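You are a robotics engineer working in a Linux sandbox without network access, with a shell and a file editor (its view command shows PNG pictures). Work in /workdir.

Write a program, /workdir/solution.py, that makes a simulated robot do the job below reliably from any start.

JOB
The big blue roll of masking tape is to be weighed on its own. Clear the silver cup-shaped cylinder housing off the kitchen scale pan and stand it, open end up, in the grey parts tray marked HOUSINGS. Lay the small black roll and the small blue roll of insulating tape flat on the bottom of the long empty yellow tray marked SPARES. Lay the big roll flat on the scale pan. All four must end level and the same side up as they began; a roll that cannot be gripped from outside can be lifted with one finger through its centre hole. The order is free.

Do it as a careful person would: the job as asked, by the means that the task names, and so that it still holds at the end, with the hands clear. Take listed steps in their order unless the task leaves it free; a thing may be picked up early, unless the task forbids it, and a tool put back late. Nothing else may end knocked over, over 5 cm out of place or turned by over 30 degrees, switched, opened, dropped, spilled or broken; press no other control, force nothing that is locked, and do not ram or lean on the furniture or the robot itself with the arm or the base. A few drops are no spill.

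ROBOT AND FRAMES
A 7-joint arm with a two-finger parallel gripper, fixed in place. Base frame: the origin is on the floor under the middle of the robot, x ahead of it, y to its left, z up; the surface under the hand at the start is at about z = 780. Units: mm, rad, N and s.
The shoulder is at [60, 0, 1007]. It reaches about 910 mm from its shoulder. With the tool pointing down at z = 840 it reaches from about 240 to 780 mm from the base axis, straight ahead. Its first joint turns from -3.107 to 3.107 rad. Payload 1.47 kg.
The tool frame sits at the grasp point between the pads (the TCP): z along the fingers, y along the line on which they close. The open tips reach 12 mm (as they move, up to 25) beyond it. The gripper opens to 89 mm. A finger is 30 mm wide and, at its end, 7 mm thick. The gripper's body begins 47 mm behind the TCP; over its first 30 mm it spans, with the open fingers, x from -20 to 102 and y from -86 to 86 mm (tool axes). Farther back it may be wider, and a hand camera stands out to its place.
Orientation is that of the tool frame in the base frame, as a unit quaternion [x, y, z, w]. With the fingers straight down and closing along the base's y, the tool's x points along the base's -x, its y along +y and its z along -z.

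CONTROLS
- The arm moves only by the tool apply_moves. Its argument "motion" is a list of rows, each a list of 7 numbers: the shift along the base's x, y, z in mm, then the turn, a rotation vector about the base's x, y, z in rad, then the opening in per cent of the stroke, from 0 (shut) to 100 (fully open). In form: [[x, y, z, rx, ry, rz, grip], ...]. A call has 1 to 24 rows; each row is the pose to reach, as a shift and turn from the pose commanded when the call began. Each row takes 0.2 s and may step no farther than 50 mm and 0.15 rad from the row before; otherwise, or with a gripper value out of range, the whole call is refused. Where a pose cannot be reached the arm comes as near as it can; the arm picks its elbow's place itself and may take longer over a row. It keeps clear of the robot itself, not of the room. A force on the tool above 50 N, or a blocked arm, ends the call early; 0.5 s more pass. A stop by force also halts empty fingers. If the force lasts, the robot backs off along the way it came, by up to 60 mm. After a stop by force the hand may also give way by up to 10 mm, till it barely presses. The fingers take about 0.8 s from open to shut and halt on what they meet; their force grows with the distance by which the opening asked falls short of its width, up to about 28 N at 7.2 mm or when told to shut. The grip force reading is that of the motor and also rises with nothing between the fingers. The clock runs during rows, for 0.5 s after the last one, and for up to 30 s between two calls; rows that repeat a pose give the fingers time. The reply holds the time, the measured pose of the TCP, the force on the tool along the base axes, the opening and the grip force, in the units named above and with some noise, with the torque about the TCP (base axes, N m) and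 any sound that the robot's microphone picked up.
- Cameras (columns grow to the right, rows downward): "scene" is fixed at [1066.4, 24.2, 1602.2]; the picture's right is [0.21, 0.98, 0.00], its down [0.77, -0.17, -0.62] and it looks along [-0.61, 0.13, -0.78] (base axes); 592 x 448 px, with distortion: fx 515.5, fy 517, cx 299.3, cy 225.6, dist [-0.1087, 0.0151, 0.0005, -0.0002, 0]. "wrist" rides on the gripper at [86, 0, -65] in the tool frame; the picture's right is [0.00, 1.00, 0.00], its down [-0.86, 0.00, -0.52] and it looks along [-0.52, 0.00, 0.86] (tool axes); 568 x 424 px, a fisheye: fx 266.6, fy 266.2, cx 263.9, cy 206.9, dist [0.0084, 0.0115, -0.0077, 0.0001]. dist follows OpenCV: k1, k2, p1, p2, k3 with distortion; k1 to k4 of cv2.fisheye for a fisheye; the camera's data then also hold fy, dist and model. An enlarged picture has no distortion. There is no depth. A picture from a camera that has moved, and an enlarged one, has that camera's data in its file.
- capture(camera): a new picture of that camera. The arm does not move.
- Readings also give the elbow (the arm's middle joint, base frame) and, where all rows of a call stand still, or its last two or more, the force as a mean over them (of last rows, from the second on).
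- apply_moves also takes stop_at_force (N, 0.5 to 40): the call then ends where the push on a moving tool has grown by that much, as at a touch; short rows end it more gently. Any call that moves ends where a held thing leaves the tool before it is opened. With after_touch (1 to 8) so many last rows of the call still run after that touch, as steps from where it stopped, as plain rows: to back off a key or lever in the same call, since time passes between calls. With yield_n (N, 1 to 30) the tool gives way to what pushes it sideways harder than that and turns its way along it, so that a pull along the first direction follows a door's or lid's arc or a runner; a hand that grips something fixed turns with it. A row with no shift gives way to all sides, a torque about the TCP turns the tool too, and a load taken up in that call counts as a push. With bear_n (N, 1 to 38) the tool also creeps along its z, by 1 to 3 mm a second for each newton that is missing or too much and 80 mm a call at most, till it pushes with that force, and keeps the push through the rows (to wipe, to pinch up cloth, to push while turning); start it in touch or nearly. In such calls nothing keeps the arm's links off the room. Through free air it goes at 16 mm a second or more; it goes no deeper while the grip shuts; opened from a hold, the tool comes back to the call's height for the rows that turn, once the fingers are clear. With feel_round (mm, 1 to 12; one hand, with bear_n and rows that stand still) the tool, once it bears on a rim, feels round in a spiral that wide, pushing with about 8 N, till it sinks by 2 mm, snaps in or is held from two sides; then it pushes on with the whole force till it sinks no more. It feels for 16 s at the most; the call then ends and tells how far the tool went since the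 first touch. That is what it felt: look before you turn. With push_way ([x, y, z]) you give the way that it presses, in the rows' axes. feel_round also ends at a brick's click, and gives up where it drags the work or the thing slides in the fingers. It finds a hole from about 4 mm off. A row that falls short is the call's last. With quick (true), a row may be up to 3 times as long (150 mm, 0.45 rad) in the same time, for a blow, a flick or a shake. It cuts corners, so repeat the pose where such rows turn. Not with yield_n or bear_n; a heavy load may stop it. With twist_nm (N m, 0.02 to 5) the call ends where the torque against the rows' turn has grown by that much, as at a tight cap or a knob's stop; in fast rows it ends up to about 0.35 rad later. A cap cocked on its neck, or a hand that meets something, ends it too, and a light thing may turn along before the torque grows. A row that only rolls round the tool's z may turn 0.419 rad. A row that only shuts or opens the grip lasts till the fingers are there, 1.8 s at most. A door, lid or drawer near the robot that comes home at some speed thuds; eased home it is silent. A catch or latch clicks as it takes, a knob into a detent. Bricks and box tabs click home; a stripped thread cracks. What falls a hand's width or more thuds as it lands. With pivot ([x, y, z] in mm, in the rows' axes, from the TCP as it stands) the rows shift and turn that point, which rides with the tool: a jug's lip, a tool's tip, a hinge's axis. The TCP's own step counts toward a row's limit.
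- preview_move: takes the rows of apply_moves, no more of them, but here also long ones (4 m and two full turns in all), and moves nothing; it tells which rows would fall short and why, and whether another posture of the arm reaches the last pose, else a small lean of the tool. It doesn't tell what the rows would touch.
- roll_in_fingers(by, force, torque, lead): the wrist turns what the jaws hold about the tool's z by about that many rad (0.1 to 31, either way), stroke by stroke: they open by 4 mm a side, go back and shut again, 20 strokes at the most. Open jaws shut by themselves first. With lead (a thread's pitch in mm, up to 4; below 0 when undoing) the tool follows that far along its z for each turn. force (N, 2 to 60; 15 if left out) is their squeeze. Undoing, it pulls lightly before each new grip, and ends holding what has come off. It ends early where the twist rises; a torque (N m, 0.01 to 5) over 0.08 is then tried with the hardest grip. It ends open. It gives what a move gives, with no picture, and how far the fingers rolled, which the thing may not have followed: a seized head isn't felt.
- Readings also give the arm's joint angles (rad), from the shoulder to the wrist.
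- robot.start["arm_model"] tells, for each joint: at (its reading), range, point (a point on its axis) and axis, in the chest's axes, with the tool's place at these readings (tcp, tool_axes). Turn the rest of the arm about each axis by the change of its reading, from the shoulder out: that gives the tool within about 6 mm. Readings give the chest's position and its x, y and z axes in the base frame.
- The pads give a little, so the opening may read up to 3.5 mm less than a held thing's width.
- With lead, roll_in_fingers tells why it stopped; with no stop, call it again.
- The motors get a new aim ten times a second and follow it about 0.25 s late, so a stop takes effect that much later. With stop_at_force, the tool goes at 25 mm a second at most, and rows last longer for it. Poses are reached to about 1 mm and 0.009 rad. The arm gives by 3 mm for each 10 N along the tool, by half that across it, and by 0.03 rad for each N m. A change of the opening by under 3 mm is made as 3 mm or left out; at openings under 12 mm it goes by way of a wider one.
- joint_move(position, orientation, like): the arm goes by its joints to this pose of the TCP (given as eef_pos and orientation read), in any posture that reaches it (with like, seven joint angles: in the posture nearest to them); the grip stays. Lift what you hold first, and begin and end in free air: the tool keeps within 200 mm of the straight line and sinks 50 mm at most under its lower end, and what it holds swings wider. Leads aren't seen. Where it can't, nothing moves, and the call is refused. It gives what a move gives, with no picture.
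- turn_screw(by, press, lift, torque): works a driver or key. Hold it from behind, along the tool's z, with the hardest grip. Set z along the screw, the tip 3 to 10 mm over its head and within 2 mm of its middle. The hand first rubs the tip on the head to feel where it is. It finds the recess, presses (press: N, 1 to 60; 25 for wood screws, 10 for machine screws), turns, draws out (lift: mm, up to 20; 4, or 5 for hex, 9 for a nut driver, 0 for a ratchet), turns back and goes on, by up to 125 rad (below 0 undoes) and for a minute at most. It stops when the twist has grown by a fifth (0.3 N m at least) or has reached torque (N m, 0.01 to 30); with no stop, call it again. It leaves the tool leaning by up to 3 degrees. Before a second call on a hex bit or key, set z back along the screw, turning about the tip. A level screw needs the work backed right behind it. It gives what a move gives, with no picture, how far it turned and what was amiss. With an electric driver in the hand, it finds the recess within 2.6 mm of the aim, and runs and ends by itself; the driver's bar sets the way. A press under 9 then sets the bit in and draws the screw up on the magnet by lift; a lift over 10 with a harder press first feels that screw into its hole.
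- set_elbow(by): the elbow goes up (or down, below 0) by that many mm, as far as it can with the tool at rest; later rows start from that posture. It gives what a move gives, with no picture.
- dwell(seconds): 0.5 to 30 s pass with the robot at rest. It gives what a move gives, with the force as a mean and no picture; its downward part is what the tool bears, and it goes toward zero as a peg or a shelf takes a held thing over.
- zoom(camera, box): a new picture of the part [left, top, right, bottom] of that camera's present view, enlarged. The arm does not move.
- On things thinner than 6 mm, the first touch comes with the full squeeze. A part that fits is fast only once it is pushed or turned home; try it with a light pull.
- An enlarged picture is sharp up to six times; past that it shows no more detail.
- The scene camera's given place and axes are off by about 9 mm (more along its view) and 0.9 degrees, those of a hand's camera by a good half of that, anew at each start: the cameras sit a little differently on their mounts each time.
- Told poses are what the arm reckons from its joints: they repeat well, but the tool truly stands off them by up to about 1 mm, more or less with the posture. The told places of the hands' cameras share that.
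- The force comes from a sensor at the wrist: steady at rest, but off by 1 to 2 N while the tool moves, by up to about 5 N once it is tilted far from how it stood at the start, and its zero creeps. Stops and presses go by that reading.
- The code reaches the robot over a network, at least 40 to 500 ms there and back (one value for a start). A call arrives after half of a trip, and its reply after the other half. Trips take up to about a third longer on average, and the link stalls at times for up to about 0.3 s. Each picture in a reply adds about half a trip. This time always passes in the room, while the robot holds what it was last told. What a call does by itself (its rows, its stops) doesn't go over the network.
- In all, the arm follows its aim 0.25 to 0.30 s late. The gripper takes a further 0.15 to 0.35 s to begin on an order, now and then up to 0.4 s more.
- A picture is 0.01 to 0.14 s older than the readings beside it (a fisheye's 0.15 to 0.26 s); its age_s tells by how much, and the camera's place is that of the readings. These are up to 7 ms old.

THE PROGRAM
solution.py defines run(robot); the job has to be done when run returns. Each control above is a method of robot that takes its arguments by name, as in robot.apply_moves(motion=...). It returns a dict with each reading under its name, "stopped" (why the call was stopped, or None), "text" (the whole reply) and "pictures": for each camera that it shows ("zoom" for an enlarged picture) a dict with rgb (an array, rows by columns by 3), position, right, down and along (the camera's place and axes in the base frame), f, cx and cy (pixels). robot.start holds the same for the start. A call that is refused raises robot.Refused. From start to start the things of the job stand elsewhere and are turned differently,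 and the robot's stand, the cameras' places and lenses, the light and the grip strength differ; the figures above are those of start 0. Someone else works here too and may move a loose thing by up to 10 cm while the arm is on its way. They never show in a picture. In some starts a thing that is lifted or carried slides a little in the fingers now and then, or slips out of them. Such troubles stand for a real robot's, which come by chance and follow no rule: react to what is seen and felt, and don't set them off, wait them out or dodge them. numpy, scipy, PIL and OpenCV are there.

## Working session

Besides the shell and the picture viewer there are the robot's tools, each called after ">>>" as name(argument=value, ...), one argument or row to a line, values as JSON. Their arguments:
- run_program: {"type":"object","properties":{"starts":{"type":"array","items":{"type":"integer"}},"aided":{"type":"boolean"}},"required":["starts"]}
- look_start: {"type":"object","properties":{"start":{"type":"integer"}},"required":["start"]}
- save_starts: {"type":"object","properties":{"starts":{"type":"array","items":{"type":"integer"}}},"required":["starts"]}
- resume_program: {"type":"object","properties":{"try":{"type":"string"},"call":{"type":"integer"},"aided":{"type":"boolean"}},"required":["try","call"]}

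Start 0 reads:
time: 0.0
eef_pos: [461.2, 40.8, 1098.8]
orientation: [0.0, 1.0, 0.0, 0.0]
force: [0.0, 0.0, 0.0]
torque: [0.0, 0.0, 0.0]
opening: 88.8
gripper_force: 0.0
joint angles: [1.646, -0.778, -1.011, 1.874, -0.646, 1.714, -2.452]
elbow: [118.1, -182.1, 1235.0]
chest position: [0.0, -0.1, 1007.0]
chest axes: [[1.0, 0.0, 0.0], [0.0, 1.0, 0.0], [0.0, 0.0, 1.0]]
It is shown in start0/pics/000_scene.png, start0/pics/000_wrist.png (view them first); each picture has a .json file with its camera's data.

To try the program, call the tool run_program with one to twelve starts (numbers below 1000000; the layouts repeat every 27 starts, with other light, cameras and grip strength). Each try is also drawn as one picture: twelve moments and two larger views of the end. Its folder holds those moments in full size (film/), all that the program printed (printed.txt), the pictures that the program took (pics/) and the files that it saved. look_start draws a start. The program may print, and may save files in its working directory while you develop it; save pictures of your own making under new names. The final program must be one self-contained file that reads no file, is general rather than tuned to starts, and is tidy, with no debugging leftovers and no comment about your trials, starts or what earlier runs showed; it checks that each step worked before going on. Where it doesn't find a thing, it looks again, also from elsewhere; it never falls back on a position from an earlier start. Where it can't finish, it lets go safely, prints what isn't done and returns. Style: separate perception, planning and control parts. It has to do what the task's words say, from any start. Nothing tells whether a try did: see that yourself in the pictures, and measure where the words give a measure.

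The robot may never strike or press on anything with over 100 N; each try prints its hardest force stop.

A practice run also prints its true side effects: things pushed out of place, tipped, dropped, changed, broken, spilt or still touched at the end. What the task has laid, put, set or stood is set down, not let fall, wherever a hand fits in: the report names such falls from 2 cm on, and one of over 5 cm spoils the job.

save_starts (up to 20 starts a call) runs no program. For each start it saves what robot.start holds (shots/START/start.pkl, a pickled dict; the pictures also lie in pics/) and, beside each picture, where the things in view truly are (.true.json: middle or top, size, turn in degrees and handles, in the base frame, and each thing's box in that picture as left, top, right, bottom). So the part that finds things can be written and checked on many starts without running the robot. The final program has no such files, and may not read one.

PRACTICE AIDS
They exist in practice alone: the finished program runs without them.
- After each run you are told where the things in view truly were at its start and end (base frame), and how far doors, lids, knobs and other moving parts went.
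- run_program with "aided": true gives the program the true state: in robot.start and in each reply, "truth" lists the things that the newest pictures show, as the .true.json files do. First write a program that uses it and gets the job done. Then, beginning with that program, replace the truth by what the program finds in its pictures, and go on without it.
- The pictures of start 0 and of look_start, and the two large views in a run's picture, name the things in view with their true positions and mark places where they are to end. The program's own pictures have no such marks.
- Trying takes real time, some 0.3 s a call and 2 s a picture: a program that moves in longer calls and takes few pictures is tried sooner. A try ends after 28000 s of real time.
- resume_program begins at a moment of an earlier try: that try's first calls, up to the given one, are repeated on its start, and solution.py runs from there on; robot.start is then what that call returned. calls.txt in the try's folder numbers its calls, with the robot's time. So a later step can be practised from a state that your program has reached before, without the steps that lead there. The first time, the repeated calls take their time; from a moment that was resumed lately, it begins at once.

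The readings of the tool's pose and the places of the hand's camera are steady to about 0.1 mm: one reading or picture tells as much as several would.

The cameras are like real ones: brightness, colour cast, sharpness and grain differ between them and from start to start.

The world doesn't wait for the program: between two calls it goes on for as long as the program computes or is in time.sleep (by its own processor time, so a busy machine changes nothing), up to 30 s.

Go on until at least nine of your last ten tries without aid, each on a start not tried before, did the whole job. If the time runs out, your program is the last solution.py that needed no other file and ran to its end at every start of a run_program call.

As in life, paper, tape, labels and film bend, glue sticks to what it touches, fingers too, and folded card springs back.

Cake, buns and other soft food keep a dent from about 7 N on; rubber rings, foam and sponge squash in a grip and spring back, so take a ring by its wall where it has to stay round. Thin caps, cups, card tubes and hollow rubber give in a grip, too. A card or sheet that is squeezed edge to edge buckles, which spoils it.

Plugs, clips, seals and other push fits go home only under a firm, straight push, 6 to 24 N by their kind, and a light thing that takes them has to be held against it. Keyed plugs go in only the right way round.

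```bash
cd /workdir; ls -laR . | head -50; cat start0/pics/*.json; nproc; free -g; python3 -c "import cv2, scipy, numpy, sys; print(cv2.__version__, scipy.__version__, numpy.__version__, sys.version)"
```

```text
.:
total 16
drwxr-xr-x  4 agent agent 4096 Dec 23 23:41 .
drwxr-xr-x 22 root  root  4096 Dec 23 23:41 ..
drwxr-xr-x  2 agent agent 4096 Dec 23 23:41 pics
drwxr-xr-x  3 agent agent 4096 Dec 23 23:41 start0

./pics:
total 8
drwxr-xr-x 2 agent agent 4096 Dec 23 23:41 .
drwxr-xr-x 4 agent agent 4096 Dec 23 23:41 ..

./start0:
total 12
drwxr-xr-x 3 agent agent 4096 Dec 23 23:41 .
drwxr-xr-x 4 agent agent 4096 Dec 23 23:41 ..
drwxr-xr-x 2 agent agent 4096 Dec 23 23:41 pics

./start0/pics:
total 740
drwxr-xr-x 2 agent agent   4096 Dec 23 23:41 .
drwxr-xr-x 3 agent agent   4096 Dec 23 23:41 ..
-rw-r--r-- 1 agent agent    272 Jan  1  1970 000_scene.json
-rw-r--r-- 1 agent agent 425746 Jan  1  1970 000_scene.png
-rw-r--r-- 1 agent agent    267 Jan  1  1970 000_wrist.json
-rw-r--r-- 1 agent agent 313558 Jan  1  1970 000_wrist.png
{"position": [1066.4, 24.2, 1602.2], "right": [0.214, 0.9768, 0.0], "down": [0.7653, -0.1676, -0.6215], "along": [-0.6071, 0.133, -0.7834], "f": 515.5, "cx": 299.3, "cy": 225.6, "fy": 517.0, "dist": [-0.1087, 0.0151, 0.0005, -0.0002, 0], "model": "radial", "age_s": 0.087}{"position": [374.6, 41.0, 1163.6], "right": [0.0013, 1.0, -0.0], "down": [0.8561, -0.0011, 0.5168], "along": [0.5168, -0.0006, -0.8561], "f": 266.6, "cx": 263.9, "cy": 206.9, "fy": 266.2, "dist": [0.0084, 0.0115, -0.0077, 0.0001], "model": "fisheye", "age_s": 0.216}2
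               total        used        free      shared  buff/cache   available
Mem:               3           0           3           0           0           3
Swap:              0           0           0
4.12.0 1.16.1 2.3.5 3.13.15 (main, Aug  5 2026, 12:25:43) [GCC 15.3.0]
```

View /workdir/start0/pics/000_scene.png

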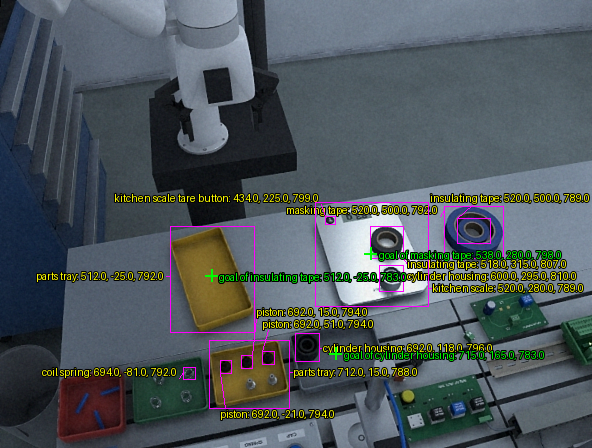

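View /workdir/start0/pics/000_wrist.png

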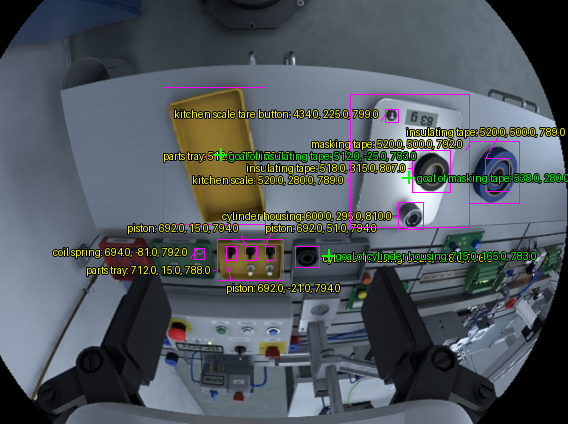

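>>> save_starts(
  starts=[0,1,2,3,4,5,6,7,8,9,10,11,12,13],
)

```text
shots/0: start.pkl, pics/000_scene.true.json, pics/000_wrist.true.json
shots/1: start.pkl, pics/000_scene.true.json, pics/000_wrist.true.json
shots/2: start.pkl, pics/000_scene.true.json, pics/000_wrist.true.json
shots/3: start.pkl, pics/000_scene.true.json, pics/000_wrist.true.json
shots/4: start.pkl, pics/000_scene.true.json, pics/000_wrist.true.json
shots/5: start.pkl, pics/000_scene.true.json, pics/000_wrist.true.json
shots/6: start.pkl, pics/000_scene.true.json, pics/000_wrist.true.json
shots/7: start.pkl, pics/000_scene.true.json, pics/000_wrist.true.json
shots/8: start.pkl, pics/000_scene.true.json, pics/000_wrist.true.json
shots/9: start.pkl, pics/000_scene.true.json, pics/000_wrist.true.json
shots/10: start.pkl, pics/000_scene.true.json, pics/000_wrist.true.json
shots/11: start.pkl, pics/000_scene.true.json, pics/000_wrist.true.json
shots/12: start.pkl, pics/000_scene.true.json, pics/000_wrist.true.json
shots/13: start.pkl, pics/000_scene.true.json, pics/000_wrist.true.json
```

```bash
cd /workdir; ls -R shots/0 pics; cat shots/0/pics/000_scene.true.json; echo; cat shots/0/pics/000_wrist.true.json; python3 -c "
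import pickle
d=pickle.load(open('shots/0/start.pkl','rb'))
for k,v in d.items():
    if k=='pictures':
        for c,p in v.items():
            print(c,{a:(b if a!='rgb' else b.shape) for a,b in p.items()})
    else: print(k,':',v)
"
```

```text
pics:

shots/0:
pics
start.pkl

shots/0/pics:
000_scene.json
000_scene.png
000_scene.true.json
000_wrist.json
000_wrist.png
000_wrist.true.json
{"time_s": 0.0, "things": [{"name": "cylinder housing", "centre": [600.0, 295.0, 810.0], "size": [40.0, 40.0, 25.0], "yaw": 96.0, "tilt": 0, "foot_top_z": [798.0, 823.0], "box": [379, 265, 403, 291]}, {"name": "housings tray", "top": [715.0, 165.0, 783.0], "size": [138.0, 92.0], "yaw": -90.0}, {"name": "insulating tape", "centre": [518.0, 315.0, 807.0], "size": [62.0, 62.0, 19.0], "yaw": -90.0, "tilt": 0, "foot_top_z": [798.0, 817.0], "box": [370, 226, 403, 258]}, {"name": "spares tray", "top": [512.0, -25.0, 783.0], "size": [192.0, 96.0], "yaw": -170.0}, {"name": "insulating tape", "centre": [520.0, 500.0, 789.0], "size": [62.0, 62.0, 19.0], "yaw": -90.0, "tilt": 0, "foot_top_z": [780.0, 799.0], "box": [457, 218, 490, 243]}, {"name": "masking tape", "centre": [520.0, 500.0, 792.0], "size": [112.0, 112.0, 25.0], "yaw": -90.0, "tilt": 0, "foot_top_z": [780.0, 805.0], "box": [444, 206, 503, 258]}, {"name": "kitchen scale pan", "top": [538.0, 280.0, 798.0], "size": [146.0, 140.0], "yaw": -90.0}, {"name": "parts tray", "centre": [512.0, -25.0, 792.0], "size": [200.0, 104.0, 24.0], "yaw": -170.0, "tilt": 0, "foot_top_z": [780.0, 804.0], "box": [170, 226, 254, 332]}, {"name": "kitchen scale tare button", "centre": [434.0, 225.0, 799.0], "handles": [[434.0, 225.0, 801.0]], "moves": "slides", "axis": [0.0, 0.0, -1.0], "now": -0.0, "shut_open": [0.0, 2.0], "box": [325, 216, 335, 224]}, {"name":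 "piston", "centre": [692.0, 51.0, 794.0], "size": [19.0, 19.0, 21.0], "yaw": -90.0, "tilt": 0, "foot_top_z": [784.0, 805.0], "box": [262, 351, 274, 364]}, {"name": "piston", "centre": [692.0, 15.0, 794.0], "size": [19.0, 19.0, 21.0], "yaw": -90.0, "tilt": 0, "foot_top_z": [784.0, 805.0], "box": [241, 355, 252, 368]}, {"name": "cylinder housing", "centre": [692.0, 118.0, 796.0], "size": [40.0, 40.0, 25.0], "yaw": -16.0, "tilt": 0, "foot_top_z": [784.0, 809.0], "box": [295, 333, 319, 361]}, {"name": "piston", "centre": [692.0, -21.0, 794.0], "size": [19.0, 19.0, 21.0], "yaw": -90.0, "tilt": 0, "foot_top_z": [784.0, 805.0], "box": [220, 360, 231, 373]}, {"name": "kitchen scale", "centre": [520.0, 280.0, 789.0], "size": [170.0, 220.0, 18.0], "yaw": -90.0, "tilt": 0, "foot_top_z": [780.0, 798.0], "box": [315, 202, 428, 306]}, {"name": "parts tray", "centre": [712.0, 15.0, 788.0], "size": [118.0, 92.0, 16.0], "yaw": -90.0, "tilt": 0, "foot_top_z": [780.0, 796.0], "box": [209, 340, 289, 408]}, {"name": "coil spring", "centre": [694.0, -81.0, 792.0], "size": [15.0, 15.0, 17.0], "yaw": -90.0, "tilt": 0, "foot_top_z": [784.0, 801.0], "box": [183, 367, 195, 379]}]}
{"time_s": 0.0, "things": [{"name": "cylinder housing", "centre": [600.0, 295.0, 810.0], "size": [40.0, 40.0, 25.0], "yaw": 96.0, "tilt": 0, "foot_top_z": [798.0, 823.0], "box": [398, 202, 423, 229]}, {"name": "housings tray", "top": [715.0, 165.0, 783.0], "size": [138.0, 92.0], "yaw": -90.0}, {"name": "insulating tape", "centre": [518.0, 315.0, 807.0], "size": [62.0, 62.0, 19.0], "yaw": -90.0, "tilt": 0, "foot_top_z": [798.0, 817.0], "box": [412, 150, 450, 192]}, {"name": "spares tray", "top": [512.0, -25.0, 783.0], "size": [192.0, 96.0], "yaw": -170.0}, {"name": "insulating tape", "centre": [520.0, 500.0, 789.0], "size":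 [62.0, 62.0, 19.0], "yaw": -90.0, "tilt": 0, "foot_top_z": [780.0, 799.0], "box": [485, 158, 509, 191]}, {"name": "masking tape", "centre": [520.0, 500.0, 792.0], "size": [112.0, 112.0, 25.0], "yaw": -90.0, "tilt": 0, "foot_top_z": [780.0, 805.0], "box": [469, 141, 519, 203]}, {"name": "kitchen scale pan", "top": [538.0, 280.0, 798.0], "size": [146.0, 140.0], "yaw": -90.0}, {"name": "parts tray", "centre": [512.0, -25.0, 792.0], "size": [200.0, 104.0, 24.0], "yaw": -170.0, "tilt": 0, "foot_top_z": [780.0, 804.0], "box": [163, 87, 265, 224]}, {"name": "kitchen scale tare button", "centre": [434.0, 225.0, 799.0], "handles": [[434.0, 225.0, 801.0]], "moves": "slides", "axis": [0.0, 0.0, -1.0], "now": -0.0, "shut_open": [0.0, 2.0], "box": [385, 109, 398, 122]}, {"name": "piston", "centre": [692.0, 51.0, 794.0], "size": [19.0, 19.0, 21.0], "yaw": -90.0, "tilt": 0, "foot_top_z": [784.0, 805.0], "box": [265, 246, 275, 260]}, {"name": "piston", "centre": [692.0, 15.0, 794.0], "size": [19.0, 19.0, 21.0], "yaw": -90.0, "tilt": 0, "foot_top_z": [784.0, 805.0], "box": [245, 246, 256, 260]}, {"name": "cylinder housing", "centre": [692.0, 118.0, 796.0], "size": [40.0, 40.0, 25.0], "yaw": -16.0, "tilt": 0, "foot_top_z": [784.0, 809.0], "box": [295, 246, 319, 267]}, {"name": "piston", "centre": [692.0, -21.0, 794.0], "size": [19.0, 19.0, 21.0], "yaw": -90.0, "tilt": 0, "foot_top_z": [784.0, 805.0], "box": [226, 246, 236, 260]}, {"name": "kitchen scale", "centre": [520.0, 280.0, 789.0], "size": [170.0, 220.0, 18.0], "yaw": -90.0, "tilt": 0, "foot_top_z": [780.0, 798.0], "box": [350, 94, 469, 227]}, {"name": "parts tray", "centre": [712.0, 15.0, 788.0], "size": [118.0, 92.0, 16.0], "yaw": -90.0, "tilt": 0, "foot_top_z": [780.0, 796.0], "box": [217, 239, 283, 280]}, {"name": "coil spring",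 "centre": [694.0, -81.0, 792.0], "size": [15.0, 15.0, 17.0], "yaw": -90.0, "tilt": 0, "foot_top_z": [784.0, 801.0], "box": [194, 248, 204, 259]}]}stopped : None
text : time: 0.0
eef_pos: [461.2, 40.8, 1098.8]
orientation: [0.0, 1.0, 0.0, 0.0]
force: [0.0, 0.0, 0.0]
torque: [0.0, 0.0, 0.0]
opening: 88.8
gripper_force: 0.0
joint angles: [1.646, -0.778, -1.011, 1.874, -0.646, 1.714, -2.452]
elbow: [118.1, -182.1, 1235.0]
chest position: [0.0, -0.1, 1007.0]
chest axes: [[1.0, 0.0, 0.0], [0.0, 1.0, 0.0], [0.0, 0.0, 1.0]]
time : 0.0
eef_pos : [461.2, 40.8, 1098.8]
orientation : [0.0, 1.0, 0.0, 0.0]
force : [0.0, 0.0, 0.0]
torque : [0.0, 0.0, 0.0]
opening : 88.8
gripper_force : 0.0
joint angles : [1.646, -0.778, -1.011, 1.874, -0.646, 1.714, -2.452]
elbow : [118.1, -182.1, 1235.0]
chest position : [0.0, -0.1, 1007.0]
chest axes : [[1.0, 0.0, 0.0], [0.0, 1.0, 0.0], [0.0, 0.0, 1.0]]
scene {'position': array([1066.4,   24.2, 1602.2]), 'right': array([0.214 , 0.9768, 0.    ]), 'down': array([ 0.7653, -0.1676, -0.6215]), 'along': array([-0.6071,  0.133 , -0.7834]), 'f': 515.5, 'cx': 299.3, 'cy': 225.6, 'fy': 517.0, 'dist': array([-0.1087,  0.0151,  0.0005, -0.0002,  0.    ]), 'model': 'radial', 'age_s': 0.087, 'rgb': (448, 592, 3)}
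wrist {'position': array([ 374.6,   41. , 1163.6]), 'right': array([ 0.0013,  1.    , -0.    ]), 'down': array([ 0.8561, -0.0011,  0.5168]), 'along': array([ 5.168e-01, -6.000e-04, -8.561e-01]), 'f': 266.6, 'cx': 263.9, 'cy': 206.9, 'fy': 266.2, 'dist': array([ 0.0084,  0.0115, -0.0077,  0.0001]), 'model': 'fisheye', 'age_s': 0.216, 'rgb': (424, 568, 3)}
arm_model : {'at': [1.64585, -0.77789, -1.01037, 1.87448, -0.64507, 1.71426, -2.45149], 'range': [[-3.05433, 3.05433], [-2.02458, 2.05949], [-3.05433, 3.05433], [-0.05236, 3.15905], [-3.05433, 3.05433], [-1.65806, 3.10669], [-3.05433, 3.05433]], 'point': [[60.0, 0.0, 0.0], [60.0, 0.0, 0.0], [75.4, -205.1, 208.7], [118.3, -181.9, 228.3], [402.5, -7.6, 338.6], [402.5, -7.6, 338.6], [461.1, 40.8, 241.6]], 'axis': [[0.0, 0.0, 1.0], [-0.9972, -0.075, 0.0], [0.0526, -0.6998, 0.7123], [-0.5753, 0.5618, 0.5945], [0.7631, 0.6302, 0.1429], [-0.6367, 0.7711, -0.0007], [0.0004, -0.0006, -1.0]], 'slides': [False, False, False, False, False, False, False], 'tcp': [461.2, 40.7, 91.8], 'tool_axes': [[-1.0, -0.0001, -0.0004], [-0.0001, 1.0, -0.0006], [0.0004, -0.0006, -1.0]]}
```

>>> save_starts(
  starts=[14,15,16,17,18,19,20,21,22,23,24,25,26],
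)

```text
shots/14: start.pkl, pics/000_scene.true.json, pics/000_wrist.true.json
shots/15: start.pkl, pics/000_scene.true.json, pics/000_wrist.true.json
shots/16: start.pkl, pics/000_scene.true.json, pics/000_wrist.true.json
shots/17: start.pkl, pics/000_scene.true.json, pics/000_wrist.true.json
shots/18: start.pkl, pics/000_scene.true.json, pics/000_wrist.true.json
shots/19: start.pkl, pics/000_scene.true.json, pics/000_wrist.true.json
shots/20: start.pkl, pics/000_scene.true.json, pics/000_wrist.true.json
shots/21: start.pkl, pics/000_scene.true.json, pics/000_wrist.true.json
shots/22: start.pkl, pics/000_scene.true.json, pics/000_wrist.true.json
shots/23: start.pkl, pics/000_scene.true.json, pics/000_wrist.true.json
shots/24: start.pkl, pics/000_scene.true.json, pics/000_wrist.true.json
shots/25: start.pkl, pics/000_scene.true.json, pics/000_wrist.true.json
shots/26: start.pkl, pics/000_scene.true.json, pics/000_wrist.true.json
```

```bash
cd /workdir; mkdir -p dev; cat > dev/tab.py <<'E'
import json,pickle,numpy as np,cv2
for s in range(27):
    d=pickle.load(open(f'shots/{s}/start.pkl','rb'))
    th=[]
    for c in ('scene','wrist'):
        for t in json.load(open(f'shots/{s}/pics/000_{c}.true.json'))['things']:
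            t=dict(t); t.pop('box',None)
            if t not in th: th.append(t)
    print('---',s,d['eef_pos'],d['orientation'],d['pictures']['scene']['position'],d['chest position'])
    for t in th:
        if t['name'] in('piston','coil spring','kitchen scale tare button'): continue
        if t['name']=='parts tray' and t['size'][0]<150: continue
        print('   ',t['name'],t.get('centre',t.get('top')),t.get('size'),t.get('yaw'),t.get('foot_top_z',''))
E
python3 dev/tab.py
python3 - <<'E'
import pickle,numpy as np,cv2
for cam in('scene','wrist'):
  for k in range(3):
    ims=[pickle.load(open(f'/workdir/shots/{s}/start.pkl','rb'))['pictures'][cam]['rgb'] for s in range(9*k,9*k+9)]
    m=np.vstack([np.hstack(ims[i*3:i*3+3]) for i in range(3)])
    cv2.imwrite(f'/workdir/dev/m_{cam}{k}.png',m[...,::-1])
E
```

```text
--- 0 [461.2, 40.8, 1098.8] [0.0, 1.0, 0.0, 0.0] [1066.4   24.2 1602.2] [0.0, -0.1, 1007.0]
    cylinder housing [600.0, 295.0, 810.0] [40.0, 40.0, 25.0] 96.0 [798.0, 823.0]
    housings tray [715.0, 165.0, 783.0] [138.0, 92.0] -90.0 
    insulating tape [518.0, 315.0, 807.0] [62.0, 62.0, 19.0] -90.0 [798.0, 817.0]
    spares tray [512.0, -25.0, 783.0] [192.0, 96.0] -170.0 
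    insulating tape [520.0, 500.0, 789.0] [62.0, 62.0, 19.0] -90.0 [780.0, 799.0]
    masking tape [520.0, 500.0, 792.0] [112.0, 112.0, 25.0] -90.0 [780.0, 805.0]
    kitchen scale pan [538.0, 280.0, 798.0] [146.0, 140.0] -90.0 
    parts tray [512.0, -25.0, 792.0] [200.0, 104.0, 24.0] -170.0 [780.0, 804.0]
    cylinder housing [692.0, 118.0, 796.0] [40.0, 40.0, 25.0] -16.0 [784.0, 809.0]
    kitchen scale [520.0, 280.0, 789.0] [170.0, 220.0, 18.0] -90.0 [780.0, 798.0]
--- 1 [405.3, 329.6, 1051.8] [0.0, 1.0, 0.0, 0.0] [1091.   568.7 1433.8] [0.0, 0.1, 1007.2]
    cylinder housing [441.0, 192.0, 810.0] [40.0, 40.0, 25.0] 35.0 [798.0, 823.0]
    housings tray [665.0, 115.0, 783.0] [138.0, 92.0] -90.0 
    insulating tape [468.0, 265.0, 807.0] [62.0, 62.0, 19.0] -90.0 [798.0, 817.0]
    spares tray [432.0, -203.0, 783.0] [192.0, 96.0] 173.0 
    insulating tape [470.0, 450.0, 789.0] [62.0, 62.0, 19.0] -90.0 [780.0, 799.0]
    masking tape [470.0, 450.0, 792.0] [112.0, 112.0, 25.0] -90.0 [780.0, 805.0]
    kitchen scale pan [488.0, 230.0, 798.0] [146.0, 140.0] -90.0 
    kitchen scale [470.0, 230.0, 789.0] [170.0, 220.0, 18.0] -90.0 [780.0, 798.0]
    capacitor [642.0, 402.0, 796.0] [18.0, 18.0, 29.0] -87.0 [782.0, 811.0]
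    relay [642.0, 477.0, 791.0] [19.0, 15.0, 20.0] -87.0 [782.0, 801.0]
    circuit board [655.0, 440.0, 783.0] [120.0, 80.0, 6.0] -87.0 [780.0, 786.0]
    two-pole terminal block [680.0, 347.0, 787.0] [10.0, 14.0, 18.0] -65.0 [780.0, 794.0]
    three-pole terminal block [674.0, 438.0, 791.0] [15.0, 14.0, 18.0] -87.0 [782.0, 801.0]
    plug-in relay [702.0, 244.0, 789.0] [19.0, 15.0, 20.0] -70.0 [780.0, 799.0]
    plug-in relay [721.0, 206.0, 789.0] [19.0, 15.0, 20.0] -105.0 [780.0, 799.0]
--- 2 [455.0, -84.6, 1042.2] [0.0, 1.0, 0.0, 0.001] [ -15.6  592.6 1494. ] [0.0, 0.0, 1007.0]
    cylinder housing [489.0, 187.0, 810.0] [40.0, 40.0, 25.0] -139.0 [798.0, 823.0]
    housings tray [715.0, 115.0, 783.0] [138.0, 92.0] -90.0 
    insulating tape [518.0, 265.0, 807.0] [62.0, 62.0, 19.0] -90.0 [798.0, 817.0]
    spares tray [472.0, 15.0, 783.0] [192.0, 96.0] 17.0 
    insulating tape [520.0, 450.0, 789.0] [62.0, 62.0, 19.0] -90.0 [780.0, 799.0]
    masking tape [520.0, 450.0, 792.0] [112.0, 112.0, 25.0] -90.0 [780.0, 805.0]
    kitchen scale pan [538.0, 230.0, 798.0] [146.0, 140.0] -90.0 
    parts tray [472.0, 15.0, 792.0] [200.0, 104.0, 24.0] 17.0 [780.0, 804.0]
--- 3 [390.3, -36.9, 1075.2] [0.0, 1.0, 0.0, 0.0] [ 844.6  791.5 1499.8] [0.0, -0.0, 1007.1]
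    cylinder housing [633.0, 233.0, 810.0] [40.0, 40.0, 25.0] 94.0 [798.0, 823.0]
    housings tray [782.0, 116.0, 783.0] [138.0, 92.0] -166.0 
    insulating tape [568.0, 265.0, 807.0] [62.0, 62.0, 19.0] -90.0 [798.0, 817.0]
    spares tray [561.0, -67.0, 783.0] [192.0, 96.0] 84.0 
    insulating tape [570.0, 450.0, 789.0] [62.0, 62.0, 19.0] -90.0 [780.0, 799.0]
    masking tape [570.0, 450.0, 792.0] [112.0, 112.0, 25.0] -90.0 [780.0, 805.0]
    kitchen scale pan [588.0, 230.0, 798.0] [146.0, 140.0] -90.0 
    parts tray [561.0, -67.0, 792.0] [200.0, 104.0, 24.0] 84.0 [780.0, 804.0]
    kitchen scale [570.0, 230.0, 789.0] [170.0, 220.0, 18.0] -90.0 [780.0, 798.0]
--- 4 [388.4, 251.6, 1073.2] [0.0, 1.0, 0.0, 0.0] [ 969.8    4.5 1642.7] [0.1, -0.1, 1007.0]
    cylinder housing [462.0, 132.0, 810.0] [40.0, 40.0, 25.0] -146.0 [798.0, 823.0]
    housings tray [715.0, 65.0, 783.0] [138.0, 92.0] -90.0 
    insulating tape [518.0, 215.0, 807.0] [62.0, 62.0, 19.0] -90.0 [798.0, 817.0]
    spares tray [464.0, -98.0, 783.0] [192.0, 96.0] 65.0 
    insulating tape [520.0, 400.0, 789.0] [62.0, 62.0, 19.0] -90.0 [780.0, 799.0]
    masking tape [520.0, 400.0, 792.0] [112.0, 112.0, 25.0] -90.0 [780.0, 805.0]
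    kitchen scale pan [538.0, 180.0, 798.0] [146.0, 140.0] -90.0 
    kitchen scale [520.0, 180.0, 789.0] [170.0, 220.0, 18.0] -90.0 [780.0, 798.0]
    capacitor [692.0, 352.0, 796.0] [18.0, 18.0, 29.0] -87.0 [782.0, 811.0]
    two-pole terminal block [730.0, 297.0, 787.0] [10.0, 14.0, 18.0] -65.0 [780.0, 794.0]
    relay [692.0, 427.0, 791.0] [19.0, 15.0, 20.0] -87.0 [782.0, 801.0]
--- 5 [531.0, -56.7, 1017.1] [0.0, 1.0, 0.0, 0.0] [ 792.9  699.6 1549.1] [-0.0, -0.0, 1007.1]
    cylinder housing [477.0, 173.0, 810.0] [40.0, 40.0, 25.0] 172.0 [798.0, 823.0]
    housings tray [715.0, 115.0, 783.0] [138.0, 92.0] -90.0 
    insulating tape [518.0, 265.0, 807.0] [62.0, 62.0, 19.0] -90.0 [798.0, 817.0]
    spares tray [522.0, -101.0, 783.0] [192.0, 96.0] 167.0 
    insulating tape [520.0, 450.0, 789.0] [62.0, 62.0, 19.0] -90.0 [780.0, 799.0]
    masking tape [520.0, 450.0, 792.0] [112.0, 112.0, 25.0] -90.0 [780.0, 805.0]
    kitchen scale pan [538.0, 230.0, 798.0] [146.0, 140.0] -90.0 
    parts tray [522.0, -101.0, 792.0] [200.0, 104.0, 24.0] 167.0 [780.0, 804.0]
    cylinder housing [692.0, 68.0, 796.0] [40.0, 40.0, 25.0] -16.0 [784.0, 809.0]
--- 6 [453.5, 91.5, 1004.7] [0.0, 1.0, 0.0, 0.0] [1139.5  174.2 1530.9] [0.1, -0.1, 1007.0]
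    cylinder housing [544.0, 171.0, 810.0] [40.0, 40.0, 25.0] -101.0 [798.0, 823.0]
    housings tray [765.0, 115.0, 783.0] [138.0, 92.0] -90.0 
    insulating tape [568.0, 265.0, 807.0] [62.0, 62.0, 19.0] -90.0 [798.0, 817.0]
    spares tray [603.0, -37.0, 783.0] [192.0, 96.0] -104.0 
    insulating tape [570.0, 450.0, 789.0] [62.0, 62.0, 19.0] -90.0 [780.0, 799.0]
    masking tape [570.0, 450.0, 792.0] [112.0, 112.0, 25.0] -90.0 [780.0, 805.0]
    kitchen scale pan [588.0, 230.0, 798.0] [146.0, 140.0] -90.0 
    kitchen scale [570.0, 230.0, 789.0] [170.0, 220.0, 18.0] -90.0 [780.0, 798.0]
    parts tray [603.0, -37.0, 792.0] [200.0, 104.0, 24.0] -104.0 [780.0, 804.0]
    cylinder housing [742.0, 68.0, 796.0] [40.0, 40.0, 25.0] -16.0 [784.0, 809.0]
--- 7 [416.3, -128.5, 1092.7] [0.0, 1.0, 0.0, 0.0] [ 190.7  732.1 1534.9] [0.0, 0.1, 1007.0]
    cylinder housing [596.0, 241.0, 810.0] [40.0, 40.0, 25.0] -158.0 [798.0, 823.0]
    housings tray [715.0, 115.0, 783.0] [138.0, 92.0] -90.0 
    insulating tape [518.0, 265.0, 807.0] [62.0, 62.0, 19.0] -90.0 [798.0, 817.0]
    spares tray [496.0, -204.0, 783.0] [192.0, 96.0] -148.0 
    insulating tape [520.0, 450.0, 789.0] [62.0, 62.0, 19.0] -90.0 [780.0, 799.0]
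    masking tape [520.0, 450.0, 792.0] [112.0, 112.0, 25.0] -90.0 [780.0, 805.0]
    kitchen scale pan [538.0, 230.0, 798.0] [146.0, 140.0] -90.0 
    parts tray [496.0, -204.0, 792.0] [200.0, 104.0, 24.0] -148.0 [780.0, 804.0]
--- 8 [426.9, -178.7, 1019.5] [0.001, 1.0, 0.0, 0.001] [ 820.6 -437.7 1642.5] [0.0, 0.1, 1007.1]
    cylinder housing [595.0, 195.0, 810.0] [40.0, 40.0, 25.0] 16.0 [798.0, 823.0]
    housings tray [740.0, 126.0, 783.0] [138.0, 92.0] 175.0 
    insulating tape [518.0, 265.0, 807.0] [62.0, 62.0, 19.0] -90.0 [798.0, 817.0]
    spares tray [527.0, -213.0, 783.0] [192.0, 96.0] 79.0 
    insulating tape [520.0, 450.0, 789.0] [62.0, 62.0, 19.0] -90.0 [780.0, 799.0]
    masking tape [520.0, 450.0, 792.0] [112.0, 112.0, 25.0] -90.0 [780.0, 805.0]
    kitchen scale pan [538.0, 230.0, 798.0] [146.0, 140.0] -90.0 
    parts tray [527.0, -213.0, 792.0] [200.0, 104.0, 24.0] 79.0 [780.0, 804.0]
    hose offcut [696.0, -262.0, 787.0] [30.0, 6.0, 5.0] -80.0 [784.0, 789.0]
--- 9 [396.2, 358.3, 1093.9] [0.0, 1.0, 0.0, 0.0] [1077.2 -179.9 1560.5] [0.1, 0.0, 1007.0]
    cylinder housing [532.0, 174.0, 810.0] [40.0, 40.0, 25.0] -19.0 [798.0, 823.0]
    housings tray [665.0, 115.0, 783.0] [138.0, 92.0] -90.0 
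    insulating tape [468.0, 265.0, 807.0] [62.0, 62.0, 19.0] -90.0 [798.0, 817.0]
    spares tray [489.0, -209.0, 783.0] [192.0, 96.0] 19.0 
    insulating tape [470.0, 450.0, 789.0] [62.0, 62.0, 19.0] -90.0 [780.0, 799.0]
    masking tape [470.0, 450.0, 792.0] [112.0, 112.0, 25.0] -90.0 [780.0, 805.0]
    kitchen scale pan [488.0, 230.0, 798.0] [146.0, 140.0] -90.0 
    kitchen scale [470.0, 230.0, 789.0] [170.0, 220.0, 18.0] -90.0 [780.0, 798.0]
    capacitor [642.0, 402.0, 796.0] [18.0, 18.0, 29.0] -87.0 [782.0, 811.0]
    relay [642.0, 477.0, 791.0] [19.0, 15.0, 20.0] -87.0 [782.0, 801.0]
    circuit board [655.0, 440.0, 783.0] [120.0, 80.0, 6.0] -87.0 [780.0, 786.0]
    three-pole terminal block [674.0, 438.0, 791.0] [15.0, 14.0, 18.0] -87.0 [782.0, 801.0]
    two-pole terminal block [680.0, 347.0, 787.0] [10.0, 14.0, 18.0] -65.0 [780.0, 794.0]
    plug-in relay [702.0, 245.0, 789.0] [19.0, 15.0, 20.0] -70.0 [780.0, 799.0]
--- 10 [434.2, -159.7, 1011.2] [-0.001, 1.0, 0.0, 0.0] [1006.   -25.  1653.6] [0.0, 0.1, 1006.9]
    cylinder housing [520.0, 124.0, 810.0] [40.0, 40.0, 25.0] -74.0 [798.0, 823.0]
    housings tray [715.0, 65.0, 783.0] [138.0, 92.0] -90.0 
    insulating tape [518.0, 215.0, 807.0] [62.0, 62.0, 19.0] -90.0 [798.0, 817.0]
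    spares tray [483.0, -166.0, 783.0] [192.0, 96.0] -27.0 
    insulating tape [520.0, 400.0, 789.0] [62.0, 62.0, 19.0] -90.0 [780.0, 799.0]
    masking tape [520.0, 400.0, 792.0] [112.0, 112.0, 25.0] -90.0 [780.0, 805.0]
    kitchen scale pan [538.0, 180.0, 798.0] [146.0, 140.0] -90.0 
    parts tray [483.0, -166.0, 792.0] [200.0, 104.0, 24.0] -27.0 [780.0, 804.0]
--- 11 [432.4, -166.5, 1013.2] [0.001, 1.0, -0.001, 0.001] [ 160.1  671.3 1536.5] [0.1, 0.1, 1006.9]
    cylinder housing [637.0, 281.0, 810.0] [40.0, 40.0, 25.0] 89.0 [798.0, 823.0]
    housings tray [765.0, 115.0, 783.0] [138.0, 92.0] -90.0 
    insulating tape [568.0, 265.0, 807.0] [62.0, 62.0, 19.0] -90.0 [798.0, 817.0]
    spares tray [539.0, -98.0, 783.0] [192.0, 96.0] 146.0 
    insulating tape [570.0, 450.0, 789.0] [62.0, 62.0, 19.0] -90.0 [780.0, 799.0]
    masking tape [570.0, 450.0, 792.0] [112.0, 112.0, 25.0] -90.0 [780.0, 805.0]
    kitchen scale pan [588.0, 230.0, 798.0] [146.0, 140.0] -90.0 
    parts tray [539.0, -98.0, 792.0] [200.0, 104.0, 24.0] 146.0 [780.0, 804.0]
--- 12 [392.0, 1.9, 1077.4] [0.001, 1.0, 0.0, 0.0] [ 400.8  785.5 1561.9] [0.0, 0.1, 1007.0]
    cylinder housing [463.0, 179.0, 810.0] [40.0, 40.0, 25.0] 169.0 [798.0, 823.0]
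    housings tray [507.0, 47.0, 783.0] [138.0, 92.0] 35.0 
    insulating tape [518.0, 265.0, 807.0] [62.0, 62.0, 19.0] -90.0 [798.0, 817.0]
    spares tray [568.0, -191.0, 783.0] [192.0, 96.0] -87.0 
    insulating tape [520.0, 450.0, 789.0] [62.0, 62.0, 19.0] -90.0 [780.0, 799.0]
    masking tape [520.0, 450.0, 792.0] [112.0, 112.0, 25.0] -90.0 [780.0, 805.0]
    kitchen scale pan [538.0, 230.0, 798.0] [146.0, 140.0] -90.0 
    cylinder housing [559.0, 55.0, 796.0] [40.0, 40.0, 25.0] 109.0 [784.0, 809.0]
    kitchen scale [520.0, 230.0, 789.0] [170.0, 220.0, 18.0] -90.0 [780.0, 798.0]
    parts tray [568.0, -191.0, 792.0] [200.0, 104.0, 24.0] -87.0 [780.0, 804.0]
--- 13 [442.2, 299.3, 1017.5] [0.0, 1.0, 0.0, 0.0] [1080.9  475.  1488.8] [-0.1, 0.0, 1007.1]
    cylinder housing [593.0, 155.0, 810.0] [40.0, 40.0, 25.0] -116.0 [798.0, 823.0]
    housings tray [715.0, 65.0, 783.0] [138.0, 92.0] -90.0 
    insulating tape [518.0, 215.0, 807.0] [62.0, 62.0, 19.0] -90.0 [798.0, 817.0]
    spares tray [502.0, -259.0, 783.0] [192.0, 96.0] 52.0 
    insulating tape [520.0, 400.0, 789.0] [62.0, 62.0, 19.0] -90.0 [780.0, 799.0]
    masking tape [520.0, 400.0, 792.0] [112.0, 112.0, 25.0] -90.0 [780.0, 805.0]
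    kitchen scale pan [538.0, 180.0, 798.0] [146.0, 140.0] -90.0 
    kitchen scale [520.0, 180.0, 789.0] [170.0, 220.0, 18.0] -90.0 [780.0, 798.0]
    capacitor [692.0, 352.0, 796.0] [18.0, 18.0, 29.0] -87.0 [782.0, 811.0]
    relay [692.0, 427.0, 791.0] [19.0, 15.0, 20.0] -87.0 [782.0, 801.0]
    circuit board [705.0, 390.0, 783.0] [120.0, 80.0, 6.0] -87.0 [780.0, 786.0]
    two-pole terminal block [730.0, 297.0, 787.0] [10.0, 14.0, 18.0] -65.0 [780.0, 794.0]
    three-pole terminal block [724.0, 388.0, 791.0] [15.0, 14.0, 18.0] -87.0 [782.0, 801.0]
    plug-in relay [752.0, 194.0, 789.0] [19.0, 15.0, 20.0] -70.0 [780.0, 799.0]
    plug-in relay [771.0, 156.0, 789.0] [19.0, 15.0, 20.0] -105.0 [780.0, 799.0]
--- 14 [463.1, -166.4, 1014.3] [0.0, 1.0, 0.0, 0.0] [1131.4 -150.  1425.5] [-0.1, -0.0, 1007.1]
    cylinder housing [589.0, 312.0, 810.0] [40.0, 40.0, 25.0] 99.0 [798.0, 823.0]
    housings tray [556.0, 119.0, 783.0] [138.0, 92.0] 1.0 
    insulating tape [518.0, 315.0, 807.0] [62.0, 62.0, 19.0] -90.0 [798.0, 817.0]
    spares tray [495.0, -138.0, 783.0] [192.0, 96.0] 165.0 
    insulating tape [520.0, 500.0, 789.0] [62.0, 62.0, 19.0] -90.0 [780.0, 799.0]
    masking tape [520.0, 500.0, 792.0] [112.0, 112.0, 25.0] -90.0 [780.0, 805.0]
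    kitchen scale pan [538.0, 280.0, 798.0] [146.0, 140.0] -90.0 
    parts tray [495.0, -138.0, 792.0] [200.0, 104.0, 24.0] 165.0 [780.0, 804.0]
    hose offcut [696.0, -212.0, 787.0] [30.0, 6.0, 5.0] -80.0 [784.0, 789.0]
    hose offcut [708.0, -258.0, 787.0] [34.0, 6.0, 5.0] -30.0 [784.0, 789.0]
--- 15 [396.2, 248.5, 1097.1] [0.0, 1.0, -0.001, 0.001] [1138.1  333.7 1545.1] [0.1, 0.1, 1007.1]
    cylinder housing [606.0, 258.0, 810.0] [40.0, 40.0, 25.0] -62.0 [798.0, 823.0]
    housings tray [715.0, 115.0, 783.0] [138.0, 92.0] -90.0 
    insulating tape [518.0, 265.0, 807.0] [62.0, 62.0, 19.0] -90.0 [798.0, 817.0]
    spares tray [514.0, -142.0, 783.0] [192.0, 96.0] 120.0 
    insulating tape [520.0, 450.0, 789.0] [62.0, 62.0, 19.0] -90.0 [780.0, 799.0]
    masking tape [520.0, 450.0, 792.0] [112.0, 112.0, 25.0] -90.0 [780.0, 805.0]
    kitchen scale pan [538.0, 230.0, 798.0] [146.0, 140.0] -90.0 
    kitchen scale [520.0, 230.0, 789.0] [170.0, 220.0, 18.0] -90.0 [780.0, 798.0]
    capacitor [692.0, 402.0, 796.0] [18.0, 18.0, 29.0] -87.0 [782.0, 811.0]
--- 16 [447.9, 118.1, 1006.0] [0.002, 1.0, 0.0, 0.0] [-165.2  586.7 1401.4] [-0.2, -0.0, 1007.1]
    cylinder housing [545.0, 282.0, 810.0] [40.0, 40.0, 25.0] 118.0 [798.0, 823.0]
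    housings tray [665.0, 115.0, 783.0] [138.0, 92.0] -90.0 
    insulating tape [468.0, 265.0, 807.0] [62.0, 62.0, 19.0] -90.0 [798.0, 817.0]
    spares tray [410.0, 0.0, 783.0] [192.0, 96.0] 120.0 
    insulating tape [470.0, 450.0, 789.0] [62.0, 62.0, 19.0] -90.0 [780.0, 799.0]
    masking tape [470.0, 450.0, 792.0] [112.0, 112.0, 25.0] -90.0 [780.0, 805.0]
    kitchen scale pan [488.0, 230.0, 798.0] [146.0, 140.0] -90.0 
    kitchen scale [470.0, 230.0, 789.0] [170.0, 220.0, 18.0] -90.0 [780.0, 798.0]
    parts tray [410.0, 0.0, 792.0] [200.0, 104.0, 24.0] 120.0 [780.0, 804.0]
    cylinder housing [642.0, 68.0, 796.0] [40.0, 40.0, 25.0] -16.0 [784.0, 809.0]
--- 17 [420.5, 58.9, 1097.5] [0.001, 1.0, -0.001, -0.001] [1194.9   73.7 1429.5] [-0.0, -0.2, 1007.0]
    cylinder housing [600.0, 243.0, 810.0] [40.0, 40.0, 25.0] -90.0 [798.0, 823.0]
    housings tray [715.0, 165.0, 783.0] [138.0, 92.0] -90.0 
    insulating tape [518.0, 315.0, 807.0] [62.0, 62.0, 19.0] -90.0 [798.0, 817.0]
    spares tray [469.0, 34.0, 783.0] [192.0, 96.0] 16.0 
    insulating tape [520.0, 500.0, 789.0] [62.0, 62.0, 19.0] -90.0 [780.0, 799.0]
    masking tape [520.0, 500.0, 792.0] [112.0, 112.0, 25.0] -90.0 [780.0, 805.0]
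    kitchen scale pan [538.0, 280.0, 798.0] [146.0, 140.0] -90.0 
    parts tray [469.0, 34.0, 792.0] [200.0, 104.0, 24.0] 16.0 [780.0, 804.0]
    kitchen scale [520.0, 280.0, 789.0] [170.0, 220.0, 18.0] -90.0 [780.0, 798.0]
    cylinder housing [692.0, 118.0, 796.0] [40.0, 40.0, 25.0] -16.0 [784.0, 809.0]
--- 18 [422.4, 2.7, 1084.4] [0.0, 1.0, 0.0, 0.0] [1150.1   49.5 1571.6] [-0.0, 0.0, 1007.0]
    cylinder housing [536.0, 191.0, 810.0] [40.0, 40.0, 25.0] 99.0 [798.0, 823.0]
    housings tray [715.0, 115.0, 783.0] [138.0, 92.0] -90.0 
    insulating tape [518.0, 265.0, 807.0] [62.0, 62.0, 19.0] -90.0 [798.0, 817.0]
    spares tray [441.0, -170.0, 783.0] [192.0, 96.0] 100.0 
    insulating tape [520.0, 450.0, 789.0] [62.0, 62.0, 19.0] -90.0 [780.0, 799.0]
    masking tape [520.0, 450.0, 792.0] [112.0, 112.0, 25.0] -90.0 [780.0, 805.0]
    kitchen scale pan [538.0, 230.0, 798.0] [146.0, 140.0] -90.0 
    parts tray [441.0, -170.0, 792.0] [200.0, 104.0, 24.0] 100.0 [780.0, 804.0]
    kitchen scale [520.0, 230.0, 789.0] [170.0, 220.0, 18.0] -90.0 [780.0, 798.0]
    cylinder housing [692.0, 68.0, 796.0] [40.0, 40.0, 25.0] -16.0 [784.0, 809.0]
--- 19 [403.9, -226.6, 1097.9] [0.0, 1.0, -0.001, 0.001] [   7.7  346.2 1607.4] [-0.0, 0.1, 1007.2]
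    cylinder housing [474.0, 116.0, 810.0] [40.0, 40.0, 25.0] -39.0 [798.0, 823.0]
    housings tray [715.0, 65.0, 783.0] [138.0, 92.0] -90.0 
    insulating tape [518.0, 215.0, 807.0] [62.0, 62.0, 19.0] -90.0 [798.0, 817.0]
    spares tray [507.0, -182.0, 783.0] [192.0, 96.0] 45.0 
    insulating tape [520.0, 400.0, 789.0] [62.0, 62.0, 19.0] -90.0 [780.0, 799.0]
    masking tape [520.0, 400.0, 792.0] [112.0, 112.0, 25.0] -90.0 [780.0, 805.0]
    kitchen scale pan [538.0, 180.0, 798.0] [146.0, 140.0] -90.0 
    parts tray [507.0, -182.0, 792.0] [200.0, 104.0, 24.0] 45.0 [780.0, 804.0]
--- 20 [441.4, -223.4, 1040.4] [0.0, 1.0, 0.0, 0.0] [ 668.5  836.2 1396.4] [-0.0, -0.0, 1007.0]
    cylinder housing [588.0, 192.0, 810.0] [40.0, 40.0, 25.0] -32.0 [798.0, 823.0]
    housings tray [765.0, 115.0, 783.0] [138.0, 92.0] -90.0 
    insulating tape [568.0, 265.0, 807.0] [62.0, 62.0, 19.0] -90.0 [798.0, 817.0]
    spares tray [537.0, -19.0, 783.0] [192.0, 96.0] 19.0 
    insulating tape [570.0, 450.0, 789.0] [62.0, 62.0, 19.0] -90.0 [780.0, 799.0]
    masking tape [570.0, 450.0, 792.0] [112.0, 112.0, 25.0] -90.0 [780.0, 805.0]
    kitchen scale pan [588.0, 230.0, 798.0] [146.0, 140.0] -90.0 
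    parts tray [537.0, -19.0, 792.0] [200.0, 104.0, 24.0] 19.0 [780.0, 804.0]
    hose offcut [758.0, -308.0, 787.0] [34.0, 6.0, 5.0] -30.0 [784.0, 789.0]
--- 21 [397.8, -32.1, 1052.1] [0.0, 1.0, 0.0, 0.0] [1065.5  576.1 1415.5] [-0.0, 0.0, 1007.2]
    cylinder housing [556.0, 261.0, 810.0] [40.0, 40.0, 25.0] 46.0 [798.0, 823.0]
    housings tray [665.0, 115.0, 783.0] [138.0, 92.0] -90.0 
    insulating tape [468.0, 265.0, 807.0] [62.0, 62.0, 19.0] -90.0 [798.0, 817.0]
    spares tray [420.0, -53.0, 783.0] [192.0, 96.0] -52.0 
    insulating tape [470.0, 450.0, 789.0] [62.0, 62.0, 19.0] -90.0 [780.0, 799.0]
    masking tape [470.0, 450.0, 792.0] [112.0, 112.0, 25.0] -90.0 [780.0, 805.0]
    kitchen scale pan [488.0, 230.0, 798.0] [146.0, 140.0] -90.0 
    parts tray [420.0, -53.0, 792.0] [200.0, 104.0, 24.0] -52.0 [780.0, 804.0]
    cylinder housing [642.0, 68.0, 796.0] [40.0, 40.0, 25.0] -16.0 [784.0, 809.0]
    kitchen scale [470.0, 230.0, 789.0] [170.0, 220.0, 18.0] -90.0 [780.0, 798.0]
--- 22 [396.9, 144.7, 1055.9] [0.0, 1.0, 0.0, 0.0] [ 278.  -462.9 1509.8] [0.1, -0.1, 1007.0]
    cylinder housing [637.0, 189.0, 810.0] [40.0, 40.0, 25.0] 69.0 [798.0, 823.0]
    housings tray [765.0, 115.0, 783.0] [138.0, 92.0] -90.0 
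    insulating tape [568.0, 265.0, 807.0] [62.0, 62.0, 19.0] -90.0 [798.0, 817.0]
    spares tray [627.0, -139.0, 783.0] [192.0, 96.0] 103.0 
    insulating tape [570.0, 450.0, 789.0] [62.0, 62.0, 19.0] -90.0 [780.0, 799.0]
    masking tape [570.0, 450.0, 792.0] [112.0, 112.0, 25.0] -90.0 [780.0, 805.0]
    kitchen scale pan [588.0, 230.0, 798.0] [146.0, 140.0] -90.0 
    kitchen scale [570.0, 230.0, 789.0] [170.0, 220.0, 18.0] -90.0 [780.0, 798.0]
    cylinder housing [742.0, 68.0, 796.0] [40.0, 40.0, 25.0] -16.0 [784.0, 809.0]
--- 23 [423.9, -150.4, 1032.1] [0.0, 1.0, 0.0, 0.0] [1107.9  -25.9 1535.5] [-0.2, 0.2, 1007.0]
    cylinder housing [643.0, 229.0, 810.0] [40.0, 40.0, 25.0] -172.0 [798.0, 823.0]
    housings tray [765.0, 165.0, 783.0] [138.0, 92.0] -90.0 
    insulating tape [568.0, 315.0, 807.0] [62.0, 62.0, 19.0] -90.0 [798.0, 817.0]
    spares tray [532.0, 15.0, 783.0] [192.0, 96.0] 109.0 
    insulating tape [570.0, 500.0, 789.0] [62.0, 62.0, 19.0] -90.0 [780.0, 799.0]
    masking tape [570.0, 500.0, 792.0] [112.0, 112.0, 25.0] -90.0 [780.0, 805.0]
    kitchen scale pan [588.0, 280.0, 798.0] [146.0, 140.0] -90.0 
    parts tray [532.0, 15.0, 792.0] [200.0, 104.0, 24.0] 109.0 [780.0, 804.0]
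    hose offcut [746.0, -212.0, 787.0] [30.0, 6.0, 5.0] -80.0 [784.0, 789.0]
    hose offcut [758.0, -258.0, 787.0] [34.0, 6.0, 5.0] -30.0 [784.0, 789.0]
--- 24 [409.7, 44.1, 1055.5] [0.0, 1.0, 0.001, 0.001] [1252.3  835.8 1589.3] [0.0, -0.2, 1007.1]
    cylinder housing [537.0, 267.0, 810.0] [40.0, 40.0, 25.0] -77.0 [798.0, 823.0]
    housings tray [665.0, 115.0, 783.0] [138.0, 92.0] -90.0 
    insulating tape [468.0, 265.0, 807.0] [62.0, 62.0, 19.0] -90.0 [798.0, 817.0]
    spares tray [398.0, -50.0, 783.0] [192.0, 96.0] 4.0 
    insulating tape [470.0, 450.0, 789.0] [62.0, 62.0, 19.0] -90.0 [780.0, 799.0]
    masking tape [470.0, 450.0, 792.0] [112.0, 112.0, 25.0] -90.0 [780.0, 805.0]
    kitchen scale pan [488.0, 230.0, 798.0] [146.0, 140.0] -90.0 
    parts tray [398.0, -50.0, 792.0] [200.0, 104.0, 24.0] 4.0 [780.0, 804.0]
    kitchen scale [470.0, 230.0, 789.0] [170.0, 220.0, 18.0] -90.0 [780.0, 798.0]
    cylinder housing [642.0, 68.0, 796.0] [40.0, 40.0, 25.0] -16.0 [784.0, 809.0]
--- 25 [424.8, 324.4, 1025.5] [0.0, 1.0, 0.001, 0.001] [1038.7  498.3 1529.2] [-0.0, 0.2, 1007.1]
    cylinder housing [609.0, 282.0, 810.0] [40.0, 40.0, 25.0] -97.0 [798.0, 823.0]
    housings tray [715.0, 115.0, 783.0] [138.0, 92.0] -90.0 
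    insulating tape [518.0, 265.0, 807.0] [62.0, 62.0, 19.0] -90.0 [798.0, 817.0]
    spares tray [492.0, 8.0, 783.0] [192.0, 96.0] -57.0 
    insulating tape [520.0, 450.0, 789.0] [62.0, 62.0, 19.0] -90.0 [780.0, 799.0]
    masking tape [520.0, 450.0, 792.0] [112.0, 112.0, 25.0] -90.0 [780.0, 805.0]
    kitchen scale pan [538.0, 230.0, 798.0] [146.0, 140.0] -90.0 
    kitchen scale [520.0, 230.0, 789.0] [170.0, 220.0, 18.0] -90.0 [780.0, 798.0]
    capacitor [692.0, 402.0, 796.0] [18.0, 18.0, 29.0] -87.0 [782.0, 811.0]
    relay [692.0, 477.0, 791.0] [19.0, 15.0, 20.0] -87.0 [782.0, 801.0]
    circuit board [705.0, 440.0, 783.0] [120.0, 80.0, 6.0] -87.0 [780.0, 786.0]
    two-pole terminal block [730.0, 347.0, 787.0] [10.0, 14.0, 18.0] -65.0 [780.0, 794.0]
    three-pole terminal block [724.0, 438.0, 791.0] [15.0, 14.0, 18.0] -87.0 [782.0, 801.0]
    parts tray [492.0, 8.0, 792.0] [200.0, 104.0, 24.0] -57.0 [780.0, 804.0]
    plug-in relay [752.0, 244.0, 789.0] [19.0, 15.0, 20.0] -70.0 [780.0, 799.0]
--- 26 [383.6, -79.5, 1096.2] [0.0, 1.0, 0.0, 0.0] [ 730.6  605.5 1605.8] [0.1, 0.0, 1007.0]
    cylinder housing [523.0, 119.0, 810.0] [40.0, 40.0, 25.0] 121.0 [798.0, 823.0]
    housings tray [715.0, 65.0, 783.0] [138.0, 92.0] -90.0 
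    insulating tape [518.0, 215.0, 807.0] [62.0, 62.0, 19.0] -90.0 [798.0, 817.0]
    spares tray [494.0, -42.0, 783.0] [192.0, 96.0] 86.0 
    insulating tape [520.0, 400.0, 789.0] [62.0, 62.0, 19.0] -90.0 [780.0, 799.0]
    masking tape [520.0, 400.0, 792.0] [112.0, 112.0, 25.0] -90.0 [780.0, 805.0]
    kitchen scale pan [538.0, 180.0, 798.0] [146.0, 140.0] -90.0 
    parts tray [494.0, -42.0, 792.0] [200.0, 104.0, 24.0] 86.0 [780.0, 804.0]
    kitchen scale [520.0, 180.0, 789.0] [170.0, 220.0, 18.0] -90.0 [780.0, 798.0]
    cylinder housing [692.0, 18.0, 796.0] [40.0, 40.0, 25.0] -16.0 [784.0, 809.0]
```

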